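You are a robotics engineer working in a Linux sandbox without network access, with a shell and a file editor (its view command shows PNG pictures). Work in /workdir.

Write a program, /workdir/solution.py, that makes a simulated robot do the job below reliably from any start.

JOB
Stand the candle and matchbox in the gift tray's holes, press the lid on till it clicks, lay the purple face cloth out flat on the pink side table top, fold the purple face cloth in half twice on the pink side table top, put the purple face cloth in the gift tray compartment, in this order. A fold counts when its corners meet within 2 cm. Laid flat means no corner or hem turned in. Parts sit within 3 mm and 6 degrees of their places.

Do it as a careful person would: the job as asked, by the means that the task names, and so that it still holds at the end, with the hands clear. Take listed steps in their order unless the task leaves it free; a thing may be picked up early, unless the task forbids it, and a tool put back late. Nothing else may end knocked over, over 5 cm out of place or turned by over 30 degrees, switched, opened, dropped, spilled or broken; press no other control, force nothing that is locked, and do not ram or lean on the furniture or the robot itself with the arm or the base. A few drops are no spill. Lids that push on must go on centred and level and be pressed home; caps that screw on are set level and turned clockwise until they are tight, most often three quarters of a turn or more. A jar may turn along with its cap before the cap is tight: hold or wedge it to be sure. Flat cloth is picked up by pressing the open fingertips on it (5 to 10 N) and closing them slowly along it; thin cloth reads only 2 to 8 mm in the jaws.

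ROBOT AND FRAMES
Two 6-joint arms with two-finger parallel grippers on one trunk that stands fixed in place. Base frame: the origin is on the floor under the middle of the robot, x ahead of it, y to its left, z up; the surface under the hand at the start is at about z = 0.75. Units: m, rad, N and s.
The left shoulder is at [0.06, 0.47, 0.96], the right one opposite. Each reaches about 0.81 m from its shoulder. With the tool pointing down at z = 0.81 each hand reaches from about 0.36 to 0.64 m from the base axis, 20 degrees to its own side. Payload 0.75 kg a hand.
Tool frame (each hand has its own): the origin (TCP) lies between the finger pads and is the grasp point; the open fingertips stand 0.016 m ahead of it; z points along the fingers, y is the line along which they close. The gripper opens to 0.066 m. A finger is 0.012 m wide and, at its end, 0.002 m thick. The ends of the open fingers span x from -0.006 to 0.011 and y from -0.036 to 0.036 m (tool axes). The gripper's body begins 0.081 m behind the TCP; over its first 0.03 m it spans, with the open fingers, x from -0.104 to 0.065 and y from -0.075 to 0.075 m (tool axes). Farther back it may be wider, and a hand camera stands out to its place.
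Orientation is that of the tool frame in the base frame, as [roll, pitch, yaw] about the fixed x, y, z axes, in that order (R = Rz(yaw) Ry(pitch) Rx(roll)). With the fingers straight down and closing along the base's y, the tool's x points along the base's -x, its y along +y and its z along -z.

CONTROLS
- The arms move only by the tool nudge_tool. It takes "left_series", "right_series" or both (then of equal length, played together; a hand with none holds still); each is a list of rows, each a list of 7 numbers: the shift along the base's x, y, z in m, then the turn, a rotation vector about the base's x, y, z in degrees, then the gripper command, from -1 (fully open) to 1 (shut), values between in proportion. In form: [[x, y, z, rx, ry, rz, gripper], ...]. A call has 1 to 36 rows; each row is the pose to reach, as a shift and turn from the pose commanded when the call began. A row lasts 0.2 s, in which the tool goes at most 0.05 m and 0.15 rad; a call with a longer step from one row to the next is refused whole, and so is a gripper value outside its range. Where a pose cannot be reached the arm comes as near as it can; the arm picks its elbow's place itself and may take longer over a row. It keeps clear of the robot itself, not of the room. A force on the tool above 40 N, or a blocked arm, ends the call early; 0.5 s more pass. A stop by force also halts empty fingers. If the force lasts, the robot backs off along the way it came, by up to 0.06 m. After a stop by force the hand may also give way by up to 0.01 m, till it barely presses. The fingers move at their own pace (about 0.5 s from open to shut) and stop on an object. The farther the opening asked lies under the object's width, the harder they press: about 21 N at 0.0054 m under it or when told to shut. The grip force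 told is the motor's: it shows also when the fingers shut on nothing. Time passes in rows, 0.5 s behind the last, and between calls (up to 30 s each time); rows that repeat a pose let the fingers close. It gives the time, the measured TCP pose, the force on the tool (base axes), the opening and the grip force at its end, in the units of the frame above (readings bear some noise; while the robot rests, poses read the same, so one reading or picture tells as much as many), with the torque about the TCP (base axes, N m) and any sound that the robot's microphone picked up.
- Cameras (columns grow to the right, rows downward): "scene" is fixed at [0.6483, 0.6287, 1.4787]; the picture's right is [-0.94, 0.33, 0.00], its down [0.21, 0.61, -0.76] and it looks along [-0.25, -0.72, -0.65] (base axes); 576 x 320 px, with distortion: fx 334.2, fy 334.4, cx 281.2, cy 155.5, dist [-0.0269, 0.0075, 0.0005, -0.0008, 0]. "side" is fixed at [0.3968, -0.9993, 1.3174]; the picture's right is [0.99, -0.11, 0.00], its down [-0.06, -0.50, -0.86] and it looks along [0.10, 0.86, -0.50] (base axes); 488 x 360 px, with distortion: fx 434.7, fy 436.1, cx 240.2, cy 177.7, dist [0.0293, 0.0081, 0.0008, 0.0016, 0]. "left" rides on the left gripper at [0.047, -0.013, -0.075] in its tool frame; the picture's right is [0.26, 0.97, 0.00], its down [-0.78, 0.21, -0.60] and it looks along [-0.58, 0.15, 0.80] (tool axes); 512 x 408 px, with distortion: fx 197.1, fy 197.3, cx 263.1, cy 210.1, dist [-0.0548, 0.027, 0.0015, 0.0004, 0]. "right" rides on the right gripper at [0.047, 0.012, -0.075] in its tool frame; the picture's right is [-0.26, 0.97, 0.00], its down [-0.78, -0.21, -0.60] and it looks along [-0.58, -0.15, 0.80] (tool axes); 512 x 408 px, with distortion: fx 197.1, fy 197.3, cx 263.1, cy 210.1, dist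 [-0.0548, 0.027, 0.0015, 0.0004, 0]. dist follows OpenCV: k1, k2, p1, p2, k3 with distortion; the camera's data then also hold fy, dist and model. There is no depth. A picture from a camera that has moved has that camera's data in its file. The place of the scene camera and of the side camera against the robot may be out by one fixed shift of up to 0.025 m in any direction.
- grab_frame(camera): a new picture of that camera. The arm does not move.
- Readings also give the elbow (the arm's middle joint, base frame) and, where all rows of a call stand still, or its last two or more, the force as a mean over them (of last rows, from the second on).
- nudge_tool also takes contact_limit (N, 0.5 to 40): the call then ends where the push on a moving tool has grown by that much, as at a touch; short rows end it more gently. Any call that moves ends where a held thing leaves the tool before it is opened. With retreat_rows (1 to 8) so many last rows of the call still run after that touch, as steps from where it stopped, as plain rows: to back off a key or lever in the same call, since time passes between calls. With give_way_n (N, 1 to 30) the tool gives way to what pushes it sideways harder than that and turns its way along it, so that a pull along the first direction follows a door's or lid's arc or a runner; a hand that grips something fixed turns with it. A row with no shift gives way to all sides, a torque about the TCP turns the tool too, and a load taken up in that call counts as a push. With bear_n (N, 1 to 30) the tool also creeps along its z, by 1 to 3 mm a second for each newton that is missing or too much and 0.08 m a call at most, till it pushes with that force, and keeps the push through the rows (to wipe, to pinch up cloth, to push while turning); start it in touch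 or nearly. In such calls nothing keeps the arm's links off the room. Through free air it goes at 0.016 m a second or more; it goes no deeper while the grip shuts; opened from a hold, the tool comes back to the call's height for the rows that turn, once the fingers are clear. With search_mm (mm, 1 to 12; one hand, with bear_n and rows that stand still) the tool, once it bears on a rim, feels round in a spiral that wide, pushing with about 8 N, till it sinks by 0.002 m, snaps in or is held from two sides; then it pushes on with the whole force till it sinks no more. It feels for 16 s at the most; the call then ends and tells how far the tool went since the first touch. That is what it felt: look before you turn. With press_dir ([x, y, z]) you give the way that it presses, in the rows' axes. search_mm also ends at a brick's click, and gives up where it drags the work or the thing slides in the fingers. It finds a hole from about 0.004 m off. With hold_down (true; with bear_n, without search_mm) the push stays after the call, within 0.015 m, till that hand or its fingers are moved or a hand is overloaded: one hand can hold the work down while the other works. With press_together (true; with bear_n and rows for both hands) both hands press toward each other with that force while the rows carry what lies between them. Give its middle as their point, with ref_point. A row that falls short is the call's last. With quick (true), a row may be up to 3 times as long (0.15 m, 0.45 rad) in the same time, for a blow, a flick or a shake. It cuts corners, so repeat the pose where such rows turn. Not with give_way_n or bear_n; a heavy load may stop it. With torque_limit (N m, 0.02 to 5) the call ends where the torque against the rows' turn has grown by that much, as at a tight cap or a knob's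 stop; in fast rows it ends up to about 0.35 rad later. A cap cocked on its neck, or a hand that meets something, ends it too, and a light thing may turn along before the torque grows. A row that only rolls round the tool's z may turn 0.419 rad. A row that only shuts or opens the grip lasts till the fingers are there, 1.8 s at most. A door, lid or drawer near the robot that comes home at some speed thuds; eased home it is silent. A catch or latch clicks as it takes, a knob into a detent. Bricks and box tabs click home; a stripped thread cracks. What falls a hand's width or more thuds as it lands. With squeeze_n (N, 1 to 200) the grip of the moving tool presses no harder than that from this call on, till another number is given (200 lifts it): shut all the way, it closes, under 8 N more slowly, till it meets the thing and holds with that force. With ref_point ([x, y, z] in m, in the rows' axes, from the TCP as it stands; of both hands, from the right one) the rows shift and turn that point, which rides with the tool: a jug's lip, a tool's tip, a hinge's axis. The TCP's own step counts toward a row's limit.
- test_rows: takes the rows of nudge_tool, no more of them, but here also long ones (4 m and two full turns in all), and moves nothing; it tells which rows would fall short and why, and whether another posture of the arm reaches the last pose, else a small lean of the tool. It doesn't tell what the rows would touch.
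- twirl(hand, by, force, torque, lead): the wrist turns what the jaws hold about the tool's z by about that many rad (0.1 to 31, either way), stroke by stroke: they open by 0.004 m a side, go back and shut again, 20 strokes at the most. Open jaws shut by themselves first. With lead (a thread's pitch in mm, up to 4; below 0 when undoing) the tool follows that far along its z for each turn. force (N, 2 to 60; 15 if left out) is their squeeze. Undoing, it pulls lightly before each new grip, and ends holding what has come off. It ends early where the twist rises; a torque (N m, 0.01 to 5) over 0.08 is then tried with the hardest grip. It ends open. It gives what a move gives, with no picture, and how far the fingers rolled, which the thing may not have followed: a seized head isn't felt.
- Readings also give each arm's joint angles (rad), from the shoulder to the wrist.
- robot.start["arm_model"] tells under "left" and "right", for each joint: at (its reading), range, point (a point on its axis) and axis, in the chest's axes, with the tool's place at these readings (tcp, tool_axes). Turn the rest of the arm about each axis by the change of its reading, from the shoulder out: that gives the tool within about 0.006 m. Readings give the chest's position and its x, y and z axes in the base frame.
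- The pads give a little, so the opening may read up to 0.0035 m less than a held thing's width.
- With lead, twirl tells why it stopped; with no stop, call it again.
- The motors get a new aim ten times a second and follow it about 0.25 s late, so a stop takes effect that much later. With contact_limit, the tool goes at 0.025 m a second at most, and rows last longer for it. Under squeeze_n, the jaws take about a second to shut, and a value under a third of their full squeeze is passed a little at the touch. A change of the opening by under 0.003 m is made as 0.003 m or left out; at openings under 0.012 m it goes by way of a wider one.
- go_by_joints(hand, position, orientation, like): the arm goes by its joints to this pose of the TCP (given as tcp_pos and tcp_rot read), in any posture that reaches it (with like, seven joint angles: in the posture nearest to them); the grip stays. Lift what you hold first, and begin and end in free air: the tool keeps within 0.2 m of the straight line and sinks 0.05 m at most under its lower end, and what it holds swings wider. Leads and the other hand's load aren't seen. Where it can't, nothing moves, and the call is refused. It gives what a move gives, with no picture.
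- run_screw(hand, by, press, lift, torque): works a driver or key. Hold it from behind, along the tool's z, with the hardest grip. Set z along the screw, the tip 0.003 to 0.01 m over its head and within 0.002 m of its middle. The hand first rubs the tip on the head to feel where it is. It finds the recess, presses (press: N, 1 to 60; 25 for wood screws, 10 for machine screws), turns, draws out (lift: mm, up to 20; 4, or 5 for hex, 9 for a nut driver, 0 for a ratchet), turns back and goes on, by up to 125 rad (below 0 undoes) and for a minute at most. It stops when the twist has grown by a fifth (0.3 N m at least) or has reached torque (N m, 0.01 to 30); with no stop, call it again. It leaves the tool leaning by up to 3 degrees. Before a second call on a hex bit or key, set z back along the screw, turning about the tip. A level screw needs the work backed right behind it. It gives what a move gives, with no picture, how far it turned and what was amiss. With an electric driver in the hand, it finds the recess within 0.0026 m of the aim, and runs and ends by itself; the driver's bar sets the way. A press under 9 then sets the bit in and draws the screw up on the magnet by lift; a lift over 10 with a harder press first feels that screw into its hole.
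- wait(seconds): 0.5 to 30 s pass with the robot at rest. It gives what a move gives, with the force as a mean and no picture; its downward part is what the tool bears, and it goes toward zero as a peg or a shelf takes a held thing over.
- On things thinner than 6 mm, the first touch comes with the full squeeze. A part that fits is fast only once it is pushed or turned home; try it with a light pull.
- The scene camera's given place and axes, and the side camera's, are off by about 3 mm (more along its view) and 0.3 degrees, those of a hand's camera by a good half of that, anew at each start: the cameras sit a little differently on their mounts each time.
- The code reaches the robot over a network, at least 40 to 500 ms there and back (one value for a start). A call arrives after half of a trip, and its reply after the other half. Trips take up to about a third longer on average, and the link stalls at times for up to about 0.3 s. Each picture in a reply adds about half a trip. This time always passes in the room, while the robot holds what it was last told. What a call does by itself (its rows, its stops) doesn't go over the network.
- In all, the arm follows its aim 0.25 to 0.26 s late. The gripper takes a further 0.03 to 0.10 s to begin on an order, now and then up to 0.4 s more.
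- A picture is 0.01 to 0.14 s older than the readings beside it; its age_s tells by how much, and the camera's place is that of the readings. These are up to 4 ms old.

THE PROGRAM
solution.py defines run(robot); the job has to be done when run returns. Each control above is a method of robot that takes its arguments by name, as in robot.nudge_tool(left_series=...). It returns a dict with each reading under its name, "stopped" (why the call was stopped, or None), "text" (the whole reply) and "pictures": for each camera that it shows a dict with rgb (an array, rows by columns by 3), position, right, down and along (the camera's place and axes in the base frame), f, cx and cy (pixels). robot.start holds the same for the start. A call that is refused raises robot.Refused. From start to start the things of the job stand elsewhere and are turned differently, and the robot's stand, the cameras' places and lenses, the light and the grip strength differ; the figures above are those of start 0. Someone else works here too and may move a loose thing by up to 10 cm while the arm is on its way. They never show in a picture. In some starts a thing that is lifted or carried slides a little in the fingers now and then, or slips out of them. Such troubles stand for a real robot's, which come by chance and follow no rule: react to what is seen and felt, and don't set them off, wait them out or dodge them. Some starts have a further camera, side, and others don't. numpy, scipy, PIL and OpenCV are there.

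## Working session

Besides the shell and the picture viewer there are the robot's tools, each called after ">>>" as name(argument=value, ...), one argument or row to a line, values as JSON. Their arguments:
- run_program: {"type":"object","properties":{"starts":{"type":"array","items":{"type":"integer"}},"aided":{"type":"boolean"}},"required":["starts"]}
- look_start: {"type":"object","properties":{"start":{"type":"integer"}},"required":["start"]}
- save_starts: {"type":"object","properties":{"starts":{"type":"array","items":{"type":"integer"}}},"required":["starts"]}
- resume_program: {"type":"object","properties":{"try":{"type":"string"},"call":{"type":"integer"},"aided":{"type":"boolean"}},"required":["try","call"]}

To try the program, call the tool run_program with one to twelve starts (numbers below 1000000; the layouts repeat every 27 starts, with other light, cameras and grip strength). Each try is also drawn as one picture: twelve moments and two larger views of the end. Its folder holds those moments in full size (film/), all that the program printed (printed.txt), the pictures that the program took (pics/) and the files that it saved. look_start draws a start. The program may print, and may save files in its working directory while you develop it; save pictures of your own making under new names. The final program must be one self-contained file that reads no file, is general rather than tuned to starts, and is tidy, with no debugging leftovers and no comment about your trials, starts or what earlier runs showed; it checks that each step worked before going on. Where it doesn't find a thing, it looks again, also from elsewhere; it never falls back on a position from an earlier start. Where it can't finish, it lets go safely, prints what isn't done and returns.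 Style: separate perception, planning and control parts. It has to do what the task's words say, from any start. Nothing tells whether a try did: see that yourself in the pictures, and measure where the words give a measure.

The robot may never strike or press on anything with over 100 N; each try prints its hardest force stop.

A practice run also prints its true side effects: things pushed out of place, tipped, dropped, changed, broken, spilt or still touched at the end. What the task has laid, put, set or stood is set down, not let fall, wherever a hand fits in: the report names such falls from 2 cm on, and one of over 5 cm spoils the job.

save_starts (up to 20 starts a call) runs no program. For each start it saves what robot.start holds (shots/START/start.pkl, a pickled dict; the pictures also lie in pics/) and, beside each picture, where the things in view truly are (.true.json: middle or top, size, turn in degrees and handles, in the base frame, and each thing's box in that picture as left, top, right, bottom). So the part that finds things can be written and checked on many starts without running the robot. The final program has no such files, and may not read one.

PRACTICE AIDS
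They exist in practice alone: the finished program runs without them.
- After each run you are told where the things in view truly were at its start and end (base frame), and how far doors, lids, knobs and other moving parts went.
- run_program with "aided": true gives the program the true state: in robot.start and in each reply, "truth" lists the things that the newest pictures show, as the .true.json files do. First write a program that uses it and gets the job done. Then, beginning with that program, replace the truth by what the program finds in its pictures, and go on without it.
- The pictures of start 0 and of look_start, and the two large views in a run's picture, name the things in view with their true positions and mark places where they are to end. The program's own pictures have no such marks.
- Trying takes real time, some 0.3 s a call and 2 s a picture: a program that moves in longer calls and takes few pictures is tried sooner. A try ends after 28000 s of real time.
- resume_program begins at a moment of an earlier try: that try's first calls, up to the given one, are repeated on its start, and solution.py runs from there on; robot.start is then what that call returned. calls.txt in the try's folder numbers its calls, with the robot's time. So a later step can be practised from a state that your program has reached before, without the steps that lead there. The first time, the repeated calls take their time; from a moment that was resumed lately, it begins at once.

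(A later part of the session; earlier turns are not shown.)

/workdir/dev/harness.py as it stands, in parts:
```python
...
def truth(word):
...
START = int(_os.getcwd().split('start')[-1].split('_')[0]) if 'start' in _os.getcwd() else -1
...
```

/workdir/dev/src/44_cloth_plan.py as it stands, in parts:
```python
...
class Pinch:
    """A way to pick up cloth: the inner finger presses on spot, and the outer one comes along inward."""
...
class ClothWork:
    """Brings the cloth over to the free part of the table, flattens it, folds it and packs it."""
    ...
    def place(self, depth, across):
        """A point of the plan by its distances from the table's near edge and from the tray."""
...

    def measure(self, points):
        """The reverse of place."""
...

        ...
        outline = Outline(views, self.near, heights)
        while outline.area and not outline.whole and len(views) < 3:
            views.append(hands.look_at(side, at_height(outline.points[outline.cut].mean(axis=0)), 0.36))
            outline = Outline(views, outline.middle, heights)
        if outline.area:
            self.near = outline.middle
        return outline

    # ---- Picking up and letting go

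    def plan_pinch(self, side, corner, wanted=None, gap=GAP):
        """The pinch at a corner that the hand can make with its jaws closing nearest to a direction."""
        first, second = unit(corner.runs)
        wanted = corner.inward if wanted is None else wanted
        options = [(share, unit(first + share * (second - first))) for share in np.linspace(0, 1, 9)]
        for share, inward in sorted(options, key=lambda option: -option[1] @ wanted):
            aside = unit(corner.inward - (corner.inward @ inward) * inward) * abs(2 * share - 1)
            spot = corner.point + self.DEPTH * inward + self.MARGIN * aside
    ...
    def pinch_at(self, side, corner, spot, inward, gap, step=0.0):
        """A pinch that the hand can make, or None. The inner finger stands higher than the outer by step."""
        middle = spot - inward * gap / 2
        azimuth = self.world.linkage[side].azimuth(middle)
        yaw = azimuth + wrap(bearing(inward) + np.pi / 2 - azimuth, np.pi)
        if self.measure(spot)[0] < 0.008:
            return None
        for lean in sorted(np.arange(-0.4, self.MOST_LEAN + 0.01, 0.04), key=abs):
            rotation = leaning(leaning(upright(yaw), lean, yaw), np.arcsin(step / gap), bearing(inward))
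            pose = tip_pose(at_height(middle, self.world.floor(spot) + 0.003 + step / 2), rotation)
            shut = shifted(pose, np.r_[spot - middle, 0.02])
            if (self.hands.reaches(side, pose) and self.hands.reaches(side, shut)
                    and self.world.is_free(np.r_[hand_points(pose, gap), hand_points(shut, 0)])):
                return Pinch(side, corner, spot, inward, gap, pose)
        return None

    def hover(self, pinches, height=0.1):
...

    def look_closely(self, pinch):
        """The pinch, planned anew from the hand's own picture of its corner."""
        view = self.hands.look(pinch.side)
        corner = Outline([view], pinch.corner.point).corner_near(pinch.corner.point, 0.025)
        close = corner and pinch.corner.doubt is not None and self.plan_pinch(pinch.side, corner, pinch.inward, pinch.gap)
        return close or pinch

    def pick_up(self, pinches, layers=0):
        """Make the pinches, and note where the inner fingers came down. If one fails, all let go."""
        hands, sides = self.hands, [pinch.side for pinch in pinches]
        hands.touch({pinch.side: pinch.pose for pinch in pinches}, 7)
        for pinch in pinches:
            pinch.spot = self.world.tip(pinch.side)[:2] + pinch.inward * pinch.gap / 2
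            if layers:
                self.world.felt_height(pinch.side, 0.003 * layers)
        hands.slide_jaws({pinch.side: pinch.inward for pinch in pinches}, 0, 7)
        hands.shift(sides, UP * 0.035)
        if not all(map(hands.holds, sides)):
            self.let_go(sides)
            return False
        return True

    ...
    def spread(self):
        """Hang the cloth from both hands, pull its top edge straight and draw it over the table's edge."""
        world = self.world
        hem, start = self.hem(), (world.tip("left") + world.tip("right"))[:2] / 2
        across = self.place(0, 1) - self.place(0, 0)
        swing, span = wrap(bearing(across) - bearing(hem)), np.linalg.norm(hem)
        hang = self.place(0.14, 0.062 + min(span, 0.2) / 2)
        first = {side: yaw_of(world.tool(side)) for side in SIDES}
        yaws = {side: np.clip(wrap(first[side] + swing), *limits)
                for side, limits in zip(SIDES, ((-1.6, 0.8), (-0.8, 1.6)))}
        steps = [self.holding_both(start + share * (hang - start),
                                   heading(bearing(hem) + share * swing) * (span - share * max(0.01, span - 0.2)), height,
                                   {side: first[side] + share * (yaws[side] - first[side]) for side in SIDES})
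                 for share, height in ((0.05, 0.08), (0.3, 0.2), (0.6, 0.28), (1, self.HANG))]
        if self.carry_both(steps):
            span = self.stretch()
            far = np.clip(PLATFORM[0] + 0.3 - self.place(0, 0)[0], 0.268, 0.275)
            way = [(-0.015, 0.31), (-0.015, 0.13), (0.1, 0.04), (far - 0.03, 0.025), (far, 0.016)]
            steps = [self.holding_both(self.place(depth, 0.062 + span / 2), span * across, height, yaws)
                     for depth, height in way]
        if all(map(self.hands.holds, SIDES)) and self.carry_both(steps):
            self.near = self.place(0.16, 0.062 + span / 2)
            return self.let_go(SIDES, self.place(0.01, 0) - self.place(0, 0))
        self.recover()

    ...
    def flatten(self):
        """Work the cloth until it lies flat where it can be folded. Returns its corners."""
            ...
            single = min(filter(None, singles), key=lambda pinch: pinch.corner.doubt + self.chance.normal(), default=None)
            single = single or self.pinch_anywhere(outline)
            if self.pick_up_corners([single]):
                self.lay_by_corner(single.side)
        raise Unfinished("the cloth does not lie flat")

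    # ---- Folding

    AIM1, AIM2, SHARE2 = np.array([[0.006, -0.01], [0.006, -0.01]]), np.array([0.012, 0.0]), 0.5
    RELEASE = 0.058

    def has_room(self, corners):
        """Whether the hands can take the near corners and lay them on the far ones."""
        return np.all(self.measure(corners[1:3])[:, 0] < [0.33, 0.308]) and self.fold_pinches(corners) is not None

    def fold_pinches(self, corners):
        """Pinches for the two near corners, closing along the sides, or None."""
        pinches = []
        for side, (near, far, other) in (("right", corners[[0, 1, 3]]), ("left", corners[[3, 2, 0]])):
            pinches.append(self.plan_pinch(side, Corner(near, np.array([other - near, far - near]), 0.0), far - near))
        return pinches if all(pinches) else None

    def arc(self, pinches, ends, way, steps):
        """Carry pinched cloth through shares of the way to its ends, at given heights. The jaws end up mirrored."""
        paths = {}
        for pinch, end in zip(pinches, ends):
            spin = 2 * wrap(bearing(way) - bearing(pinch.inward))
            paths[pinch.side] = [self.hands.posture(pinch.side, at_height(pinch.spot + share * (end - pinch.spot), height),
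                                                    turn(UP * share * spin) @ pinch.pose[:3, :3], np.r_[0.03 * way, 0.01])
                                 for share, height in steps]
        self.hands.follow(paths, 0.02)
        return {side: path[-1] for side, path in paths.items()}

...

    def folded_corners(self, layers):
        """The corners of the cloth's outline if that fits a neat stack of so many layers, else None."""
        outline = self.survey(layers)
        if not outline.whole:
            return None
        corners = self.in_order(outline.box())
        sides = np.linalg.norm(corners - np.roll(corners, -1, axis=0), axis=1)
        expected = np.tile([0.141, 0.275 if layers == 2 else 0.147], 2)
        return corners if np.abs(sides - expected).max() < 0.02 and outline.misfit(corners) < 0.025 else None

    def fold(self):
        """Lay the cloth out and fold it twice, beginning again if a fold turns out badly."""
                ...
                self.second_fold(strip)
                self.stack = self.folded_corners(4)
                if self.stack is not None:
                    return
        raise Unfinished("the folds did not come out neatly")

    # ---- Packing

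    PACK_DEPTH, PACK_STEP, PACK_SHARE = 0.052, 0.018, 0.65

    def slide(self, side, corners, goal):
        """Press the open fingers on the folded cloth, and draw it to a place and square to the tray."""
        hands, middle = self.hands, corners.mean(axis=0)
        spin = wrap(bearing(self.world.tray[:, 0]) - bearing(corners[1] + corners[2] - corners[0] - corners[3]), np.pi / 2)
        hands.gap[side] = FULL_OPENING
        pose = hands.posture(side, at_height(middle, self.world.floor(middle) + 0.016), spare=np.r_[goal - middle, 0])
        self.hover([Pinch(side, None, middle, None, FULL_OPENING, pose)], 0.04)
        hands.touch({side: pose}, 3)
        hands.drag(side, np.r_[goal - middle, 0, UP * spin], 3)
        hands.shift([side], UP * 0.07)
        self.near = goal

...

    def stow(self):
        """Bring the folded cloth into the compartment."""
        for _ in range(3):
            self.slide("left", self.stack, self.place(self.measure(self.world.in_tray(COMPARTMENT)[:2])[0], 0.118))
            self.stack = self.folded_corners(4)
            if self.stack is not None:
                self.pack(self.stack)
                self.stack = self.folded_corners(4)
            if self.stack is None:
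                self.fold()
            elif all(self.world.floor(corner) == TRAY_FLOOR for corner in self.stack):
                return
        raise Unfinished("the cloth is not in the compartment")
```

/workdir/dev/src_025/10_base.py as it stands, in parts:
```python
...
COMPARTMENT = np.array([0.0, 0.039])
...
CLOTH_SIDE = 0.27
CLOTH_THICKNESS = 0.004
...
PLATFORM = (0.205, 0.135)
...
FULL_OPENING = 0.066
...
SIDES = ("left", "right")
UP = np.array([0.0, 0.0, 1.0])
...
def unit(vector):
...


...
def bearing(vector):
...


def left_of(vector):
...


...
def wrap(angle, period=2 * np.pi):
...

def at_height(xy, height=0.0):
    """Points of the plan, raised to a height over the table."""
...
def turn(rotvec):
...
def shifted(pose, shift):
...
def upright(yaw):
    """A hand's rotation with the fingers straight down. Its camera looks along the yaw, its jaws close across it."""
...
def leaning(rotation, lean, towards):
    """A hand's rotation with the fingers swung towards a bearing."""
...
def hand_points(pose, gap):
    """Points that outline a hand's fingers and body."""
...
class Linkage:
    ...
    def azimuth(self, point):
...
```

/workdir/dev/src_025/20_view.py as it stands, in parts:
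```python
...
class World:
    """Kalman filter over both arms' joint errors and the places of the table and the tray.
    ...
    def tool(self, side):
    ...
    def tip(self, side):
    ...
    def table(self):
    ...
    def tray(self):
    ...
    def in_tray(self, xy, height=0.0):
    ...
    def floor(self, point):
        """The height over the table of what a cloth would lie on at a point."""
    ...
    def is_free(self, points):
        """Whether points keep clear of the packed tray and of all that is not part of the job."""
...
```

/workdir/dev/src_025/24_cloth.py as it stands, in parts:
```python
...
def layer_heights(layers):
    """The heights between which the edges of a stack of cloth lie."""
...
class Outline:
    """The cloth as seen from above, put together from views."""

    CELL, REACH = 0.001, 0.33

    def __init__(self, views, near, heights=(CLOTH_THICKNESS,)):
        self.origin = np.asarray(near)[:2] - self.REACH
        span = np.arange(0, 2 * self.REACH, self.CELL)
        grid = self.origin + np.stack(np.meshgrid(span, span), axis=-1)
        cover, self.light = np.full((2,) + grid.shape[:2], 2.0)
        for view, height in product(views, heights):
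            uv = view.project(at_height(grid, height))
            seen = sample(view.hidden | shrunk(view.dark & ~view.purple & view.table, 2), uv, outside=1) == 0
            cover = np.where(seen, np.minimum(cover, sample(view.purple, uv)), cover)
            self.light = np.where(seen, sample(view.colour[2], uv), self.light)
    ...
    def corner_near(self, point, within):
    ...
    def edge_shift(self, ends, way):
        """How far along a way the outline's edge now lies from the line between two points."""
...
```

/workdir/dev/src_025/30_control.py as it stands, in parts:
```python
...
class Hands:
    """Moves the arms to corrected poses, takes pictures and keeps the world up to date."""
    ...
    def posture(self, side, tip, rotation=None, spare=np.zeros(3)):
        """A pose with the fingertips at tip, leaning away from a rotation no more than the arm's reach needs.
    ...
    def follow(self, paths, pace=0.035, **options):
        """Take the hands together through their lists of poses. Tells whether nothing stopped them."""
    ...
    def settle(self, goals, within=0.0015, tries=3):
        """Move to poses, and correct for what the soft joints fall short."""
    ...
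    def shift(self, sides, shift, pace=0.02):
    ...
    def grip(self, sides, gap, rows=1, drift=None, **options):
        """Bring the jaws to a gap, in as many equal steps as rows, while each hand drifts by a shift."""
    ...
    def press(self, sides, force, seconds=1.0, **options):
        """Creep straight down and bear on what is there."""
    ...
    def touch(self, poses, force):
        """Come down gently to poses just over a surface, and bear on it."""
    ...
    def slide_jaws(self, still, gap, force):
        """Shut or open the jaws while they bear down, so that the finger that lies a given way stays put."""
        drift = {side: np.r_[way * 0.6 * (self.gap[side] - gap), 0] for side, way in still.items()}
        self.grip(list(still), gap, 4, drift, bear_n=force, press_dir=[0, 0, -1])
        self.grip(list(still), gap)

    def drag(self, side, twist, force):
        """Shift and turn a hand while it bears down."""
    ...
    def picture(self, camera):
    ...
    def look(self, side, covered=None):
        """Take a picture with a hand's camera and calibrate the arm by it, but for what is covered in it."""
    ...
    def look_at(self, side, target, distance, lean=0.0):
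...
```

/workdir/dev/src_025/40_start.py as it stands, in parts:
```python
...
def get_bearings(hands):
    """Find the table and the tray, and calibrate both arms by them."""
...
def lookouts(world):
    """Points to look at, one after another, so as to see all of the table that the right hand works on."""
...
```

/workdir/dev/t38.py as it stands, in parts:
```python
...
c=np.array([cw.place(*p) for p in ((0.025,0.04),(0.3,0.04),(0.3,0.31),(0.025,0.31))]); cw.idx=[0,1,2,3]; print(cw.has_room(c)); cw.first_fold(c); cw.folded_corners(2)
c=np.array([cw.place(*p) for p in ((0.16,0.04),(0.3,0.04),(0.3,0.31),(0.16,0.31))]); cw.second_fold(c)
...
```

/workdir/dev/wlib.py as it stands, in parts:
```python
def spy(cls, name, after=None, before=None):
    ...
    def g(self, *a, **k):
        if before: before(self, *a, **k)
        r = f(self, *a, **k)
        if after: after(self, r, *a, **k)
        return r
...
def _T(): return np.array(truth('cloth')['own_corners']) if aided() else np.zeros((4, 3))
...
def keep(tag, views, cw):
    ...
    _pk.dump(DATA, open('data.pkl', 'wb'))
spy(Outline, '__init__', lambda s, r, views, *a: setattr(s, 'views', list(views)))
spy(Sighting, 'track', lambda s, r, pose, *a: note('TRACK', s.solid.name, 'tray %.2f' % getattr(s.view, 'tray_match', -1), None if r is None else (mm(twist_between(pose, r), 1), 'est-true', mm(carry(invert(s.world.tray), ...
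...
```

```bash
cd /workdir; cp -r dev/src dev/src_026; python3 - <<'EOF'
import re
def sub(f,a,b):
    s=open(f).read(); assert s.count(a)==1,(f,a,s.count(a)); open(f,'w').write(s.replace(a,b))
C='dev/src/24_cloth.py'; P='dev/src/44_cloth_plan.py'; H='dev/src/30_control.py'
sub(C,'''    CELL, REACH = 0.001, 0.33

    def __init__(self, views, near, heights=(CLOTH_THICKNESS,)):
        self.origin = np.asarray(near)[:2] - self.REACH
        span = np.arange(0, 2 * self.REACH, self.CELL)
''','''    CELL = 0.001

    def __init__(self, views, near, heights=(CLOTH_THICKNESS,), reach=0.33):
        self.origin = np.asarray(near)[:2] - reach
        span = np.arange(0, 2 * reach, self.CELL)
''')
sub(H,'''np.r_[way * 0.6 * (self.gap[side] - gap), 0]''','''way * 0.6 * (self.gap[side] - gap)''')
sub(P,'''hands.slide_jaws({pinch.side: pinch.inward for pinch in pinches}, 0, 7)''','''hands.slide_jaws({pinch.side: np.r_[pinch.inward, 0] for pinch in pinches}, 0, 7)''')
sub(P,'''        if self.measure(spot)[0] < 0.008:
            return None
''','''        floors = {self.world.floor(spot - way * inward) for way in np.arange(-0.006, gap + 0.006, 0.003)}
        if self.measure(spot)[0] < 0.008 or len(floors) > 1:
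            return None
''')
sub(P,'''        view = self.hands.look(pinch.side)
        corner = Outline([view], pinch.corner.point).corner_near(pinch.corner.point, 0.025)
        close =''','''        corner = self.corner_near(pinch.side, pinch.corner.point, 0.025)
        close =''')
sub(P,'''    # ---- Picking up and letting go
''','''    def corner_near(self, side, point, within):
        """The corner that a hand's camera shows near a point, or None."""
        return Outline([self.hands.look(side)], point, reach=0.07).corner_near(point, within)

    # ---- Picking up and letting go
''')
sub(P,'''np.clip(PLATFORM[0] + 0.3 - self.place(0, 0)[0], 0.268, 0.275)''','''np.clip(PLATFORM[0] + 0.33 - self.place(0, 0)[0], 0.268, 0.305)''')
s=open(P).read()
a=s.index('    AIM1, AIM2, SHARE2'); b=s.index('    def fold_pinches')
s=s[:a]+'''    AIM1, AIM2 = np.array([[0.008, 0.008], [0.005, 0.0]]), np.array([0.008, 0.0])
    RELEASE, PIN = 0.052, 4

    def has_room(self, corners):
        """Whether the hands can take the near corners and lay them on the far ones."""
        return self.measure(corners)[:, 0].max() < 0.333 and self.fold_pinches(corners) is not None

'''+s[b:]
a=s.index('    def arc('); b=s.index('    def folded_corners')
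s=s[:a]+'''    def laying(self, side, tip, rotation, way):
        """A pose with the fingertips at tip, from which one finger is free to open along a way."""
        spare = np.r_[self.RELEASE / 2 * way, 0.01]
        for lean in np.arange(0, 0.6, 0.04):
            pose = self.hands.posture(side, tip, leaning(rotation, lean, bearing(self.world.table[:, 0])), spare)
            if self.world.is_free(hand_points(shifted(pose, spare - 0.02 * UP), self.RELEASE)):
                break
        return pose

    def arc(self, pinches, ends, way, steps):
        """Carry pinched cloth through shares of the way to its ends, at given heights. The jaws end up mirrored."""
        paths = {}
        for pinch, end in zip(pinches, ends):
            spin = 2 * wrap(bearing(way) - bearing(pinch.inward))
            paths[pinch.side] = [self.laying(pinch.side, at_height(pinch.spot + share * (end - pinch.spot), height),
                                             turn(UP * share * spin) @ pinch.pose[:3, :3], way)
                                 for share, height in steps]
        self.hands.follow(paths, 0.02)
        return {side: path[-1] for side, path in paths.items()}

    def release(self, sides, way):
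        """Pin the cloth with one finger of each hand while the other opens along a way, and lift the hands."""
        hands = self.hands
        hands.press(sides, self.PIN, 1.2)
        jaws = {side: self.world.tool(side)[:3, 1] for side in sides}
        hands.slide_jaws({side: -np.sign(axis[:2] @ way) * axis for side, axis in jaws.items()}, self.RELEASE, self.PIN)
        hands.shift(sides, UP * 0.07)

    def fold_over(self, pinches, ends, way, height, aim_anew):
        """Fold pinched cloth over, and aim anew when it is nearly there."""
        self.arc(pinches, ends, way, [(0.12, 0.06), (0.45, 0.105), (0.72, 0.075), (0.86, height + 0.028)])
        self.hands.settle(self.arc(pinches, aim_anew(), way, [(0.96, height + 0.012), (1, height)]), 0.002, 2)
        self.release([pinch.side for pinch in pinches], way)

    def first_fold(self, corners):
        """Lay the near hem on the far one, with the slack that it will lose inside the second fold."""
        pinches = self.fold_pinches(corners)
        self.hover(pinches)
        pinches = [self.look_closely(pinch) for pinch in pinches]
        if not self.pick_up(pinches, 1):
            return
        way = unit(corners[1] + corners[2] - corners[0] - corners[3])
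        offsets = np.array([pinch.spot - pinch.corner.point for pinch in pinches])
        offsets += self.AIM1 @ [way, left_of(way)] - 2 * np.outer(offsets @ way, way)

        def aim_anew():
            seen = [self.corner_near(pinch.side, far, 0.03) for pinch, far in zip(pinches, corners[1:3])]
            return [corner.point if corner else far for corner, far in zip(seen, corners[1:3])] + offsets

        self.near = corners.mean(axis=0) + way * CLOTH_SIDE / 4
        self.fold_over(pinches, corners[1:3] + offsets, way, 0.018, aim_anew)

    def second_fold(self, corners):
        """Lay the strip's right end on its left one, so that the crease faces the tray."""
        way = unit(corners[3] - corners[0])
        start = corners[0] - left_of(way) * CLOTH_SIDE / 4
        pinch = self.pinch_at("left", None, start + 0.042 * way, way, 0.056, 0.005)
        if not pinch:
            return
        self.hover([pinch])

        def end_shift(ends):
            view = self.hands.look("left")
            return way * Outline([view], ends.mean(axis=0), layer_heights(2), 0.1).edge_shift(ends, way)

        start = start + end_shift(corners[:2])
        if not self.pick_up([pinch]):
            return
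        offset = pinch.spot - start
        end = (corners[3] - left_of(way) * CLOTH_SIDE / 4 + offset - 2 * (offset @ way) * way
               + self.AIM2 @ [way, left_of(way)])
        self.near = corners.mean(axis=0) + way * CLOTH_SIDE / 4
        self.fold_over([pinch], [end], way, 0.026, lambda: [end + end_shift(corners[2:])])

'''+s[b:]
a=s.index('    PACK_DEPTH, PACK_STEP'); b=s.index('    def stow')
s=s[:a]+'''    PACK_DEPTH, PACK_STEP, PACK_PIN, PACK_HIGH = 0.048, 0.012, True, 0.06

    def slide(self, side, corners, goal):
        """Press the open fingers on the folded cloth, and draw it to a place and square to the tray."""
        hands, middle = self.hands, corners.mean(axis=0)
        spin = wrap(bearing(self.world.tray[:, 0]) - bearing(corners[1] + corners[2] - corners[0] - corners[3]), np.pi / 2)
        hands.gap[side] = FULL_OPENING
        pose = self.laying(side, at_height(middle, self.world.floor(middle) + 0.016), None, unit(goal - middle))
        self.hover([Pinch(side, None, middle, None, FULL_OPENING, pose)], 0.04)
        hands.touch({side: pose}, 3)
        hands.drag(side, np.r_[goal - middle, 0, UP * spin], 3)
        hands.shift([side], UP * 0.07)
        self.near = goal

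    def pack(self, corners):
        """Pinch all layers at their crease, and draw them over the tray's wall into the compartment."""
        hands, middle = self.hands, corners.mean(axis=0)
        way = unit(corners[2] + corners[3] - corners[0] - corners[1])
        spot = corners[:2].mean(axis=0) + self.PACK_DEPTH * way
        pinch = self.pinch_at("right", None, spot, way, FULL_OPENING, self.PACK_STEP)
        if not pinch:
            return
        self.hover([pinch])
        hands.look("right")
        if not self.pick_up([pinch]):
            return
        self.near = self.world.in_tray(COMPARTMENT)[:2]
        goal = self.near + pinch.spot - middle
        H = self.PACK_HIGH
        steps = [(pinch.spot - 0.02 * way, H), (goal + 0.05 * way, H), (goal, 0.035)]
        hands.follow({"right": [hands.posture("right", at_height(*step), pinch.pose[:3, :3]) for step in steps]}, 0.015)
        if self.PACK_PIN:
            return self.release(["right"], -way)
        hands.grip(["right"], FULL_OPENING, 4, {"right": np.r_[-way * 0.03, 0.004]})
        hands.shift(["right"], UP * 0.08)

'''+s[b:]
s=s.replace('''self.world.floor(middle) + 0.016), None, unit(goal - middle))''','''self.world.floor(middle) + 0.016),
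                           upright(self.world.linkage[side].azimuth(middle)), unit(goal - middle))''')
open(P,'w').write(s)
EOF
cat > dev/e16.py <<'EOF'
REC = []
def rec(cw, tag, look=True, **k):
    if look: cw.hands.picture('scene')
    w = cw.world
    REC.append(dict(tag=tag, rep=cw.rep, start=START, T=_T()[cw.idx], tips=np.array([w.tip(s) for s in SIDES[::-1]]), tools=[w.tool(s) for s in SIDES[::-1]], widths=[w.opening[s] for s in SIDES[::-1]], tray=w.tray, table=w.table, n=cw.hands.robot.n, **k))
    _pk.dump(REC, open('rec.pkl', 'wb'))
CW = []
def _staged(): return CW and getattr(CW[0], 'stage', '') in ('first', 'second', 'pack')
spy(ClothWork, 'pick_up', lambda s, r, pinches, *a: _staged() and rec(s, s.stage + ' lifted', spots=[p.spot for p in pinches], seen=[p.corner and p.corner.point for p in pinches], inward=[p.inward for p in pinches]))
spy(Hands, 'slide_jaws', before=lambda s, still, gap, force: _staged() and gap > 0 and rec(CW[0], CW[0].stage + ' low'))
spy(ClothWork, 'arc', lambda s, r, pinches, ends, way, steps: len(steps) == 2 and rec(s, s.stage + ' aim', False, ends=np.array(ends), way=way))
spy(Hands, 'look', lambda s, v, side, *a: _staged() and not getattr(CW[0], 'surveying', 0) and keep('%d %s %s %s' % (CW[0].rep, 'aim' if s.gap[side] == 0 else 'hover', CW[0].stage, side), [v], CW[0]))
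spy(ClothWork, 'survey', lambda s, *a: setattr(s, 'surveying', 0), lambda s, *a: setattr(s, 'surveying', 1))
def run(robot):
    hands = Hands(robot, World(robot.start)); get_bearings(hands); w = hands.world; hands.look_at('right', lookouts(w)[1], 0.37)
    cw = ClothWork(hands); CW.append(cw); rng = np.random.default_rng(START); U = lambda a, b: rng.uniform(a, b) / 1e3
    for cw.rep in range(REPS):
        if robot.n > 130 * REPS: break
        cw.stage = ''; corners = cw.flatten()
        p = choose(rng, U, cw.rep); cw.__dict__.update(p)
        rec(cw, 'flat', False, box=corners, aim1=cw.AIM1, aim2=cw.AIM2, release=cw.RELEASE, p=p, open=truth('cloth')['lies_open'])
        cw.first_fold(corners); box = cw.folded_corners(2); rec(cw, 'first', False, box=box)
        if box is None: continue
        cw.RELEASE = 0.058; cw.second_fold(box); box = cw.folded_corners(4); rec(cw, 'second', False, box=box)
        if box is None: continue
        cw.slide('left', box, cw.place(cw.measure(w.in_tray(COMPARTMENT)[:2])[0], 0.118)); box = cw.folded_corners(4); rec(cw, 'slide', False, box=box)
        if box is None: continue
        cw.pack(box); box = cw.folded_corners(4); rec(cw, 'pack', False, box=box)
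REPS = 2
def choose(rng, U, rep):
    return dict(AIM1=np.array([[0.008, U(4, 14)], [0.005, U(-4, 4)]]), AIM2=np.array([0.008, 0]), RELEASE=0.052,
                PACK_DEPTH=rng.choice([0.04, 0.052]), PACK_STEP=rng.choice([0.008, 0.016]), PACK_PIN=bool((rep + START) % 2))
EOF
sed -i "s/    note('R', s.stage, '' if r is not None else 'NO', \*(.*/    note('R', s.stage, '' if r is not None else 'NO', *([mm(e[0]), mm(e[1])] if layers == 2 else [spread4()]))/" dev/wlib.py
sed -i "s/spy(Outline, '__init__', lambda s, r, views, \*a:/spy(Outline, '__init__', lambda s, r, views, *a:/; s/if before: before(self, \*a, \*\*k)/if before: before(self, *a)/; s/if after: after(self, r, \*a, \*\*k)/if after: after(self, r, *a)/" dev/wlib.py
cat dev/t38.py; cat dev/rr.sh; python3 dev/build.py dev/wlib.py dev/e16.py
```

```text
exec(open('/workdir/dev/lib.py').read())
src=open('/workdir/dev/fake.py').read().replace("exec(open('/workdir/dev/xlib.py').read()); exec(open('/workdir/dev/ylib.py').read())","exec(open('/workdir/dev/xlib.py').read())")
exec(src); exec(open('/workdir/dev/wlib.py').read()); keep=lambda *a:None
w,hands=faked('017_start9'); pw=PartWork(hands)
for so in FITS:
    t=truth(so.name); pw.poses[so]=so.resting(t['centre'][:2],turn(UP*np.radians(t['yaw'])))
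Sighting.track=lambda s,p,*a:p; Sighting.in_jaws=lambda s,p,*a:p; note=lambda *a:None
View.tray_match=1; P=dict(pw.poses); pw.take_stock(); pw.poses=P; pw.find=lambda so:pw.poses[so]
for so,wd in ((CANDLE,0.055),(MATCHBOX,0.014),(LID,0.056)):
    hands.robot.width=wd; print(pw.pick_up(so),hands.robot.n); pw.put_in(so); print(pw.is_seated(so),hands.robot.n,hands.robot.short)
hands.robot.width=0.004; cw=ClothWork(hands); next(cw.find()); print(cw.near); o=cw.survey()
c=np.array([cw.place(*p) for p in ((0.025,0.04),(0.3,0.04),(0.3,0.31),(0.025,0.31))]); cw.idx=[0,1,2,3]; print(cw.has_room(c)); cw.first_fold(c); cw.folded_corners(2)
c=np.array([cw.place(*p) for p in ((0.16,0.04),(0.3,0.04),(0.3,0.31),(0.16,0.31))]); cw.second_fold(c)
c=np.array([cw.place(*p) for p in ((0.16,0.04),(0.3,0.04),(0.3,0.18),(0.16,0.18))]); cw.slide('left',c,cw.place(0.14,0.118)); cw.pack(c); withdraw(hands); print(hands.robot.short)
for d in runs/$1_start$2*; do echo "== ${d#runs/}: $(grep -hE "^R |STOP|Error" $d/trace.txt | sed -E 's/^  (#[0-9]+).*(STOP.{40}).*/\1 \2/; s/^R //; s/  / /g' | grep -v "STOP the held" | tr '\n' '|' | sed 's/|FLAT/\n  FLAT/g')"; done
2095 lines
```

```bash
cd /workdir; python3 - <<'EOF'
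s=open('dev/t38.py').read()
s=s.replace("(0.16,0.04),(0.3,0.04),(0.3,0.18),(0.16,0.18))]); cw.slide('left',c,cw.place(0.14,0.118)); cw.pack(c)","(0.16,0.17),(0.3,0.17),(0.3,0.31),(0.16,0.31))]); cw.slide('left',c,cw.place(0.14,0.118)); c=c-c.mean(0)+cw.place(0.14,0.118); print(hands.robot.n); cw.pack(c); print(hands.robot.n)")
open('dev/t38.py','w').write(s)
EOF
python3 dev/t38.py 2>&1 | tail -12
```

```text
[ 0.53 -0.06  0.    0.41 -0.18 -0.  ]
True 21
True 39 []
True 53
True 73 []
True 89
True 229 []
[ 0.54 -0.5 ]
True
278
290
[]
```

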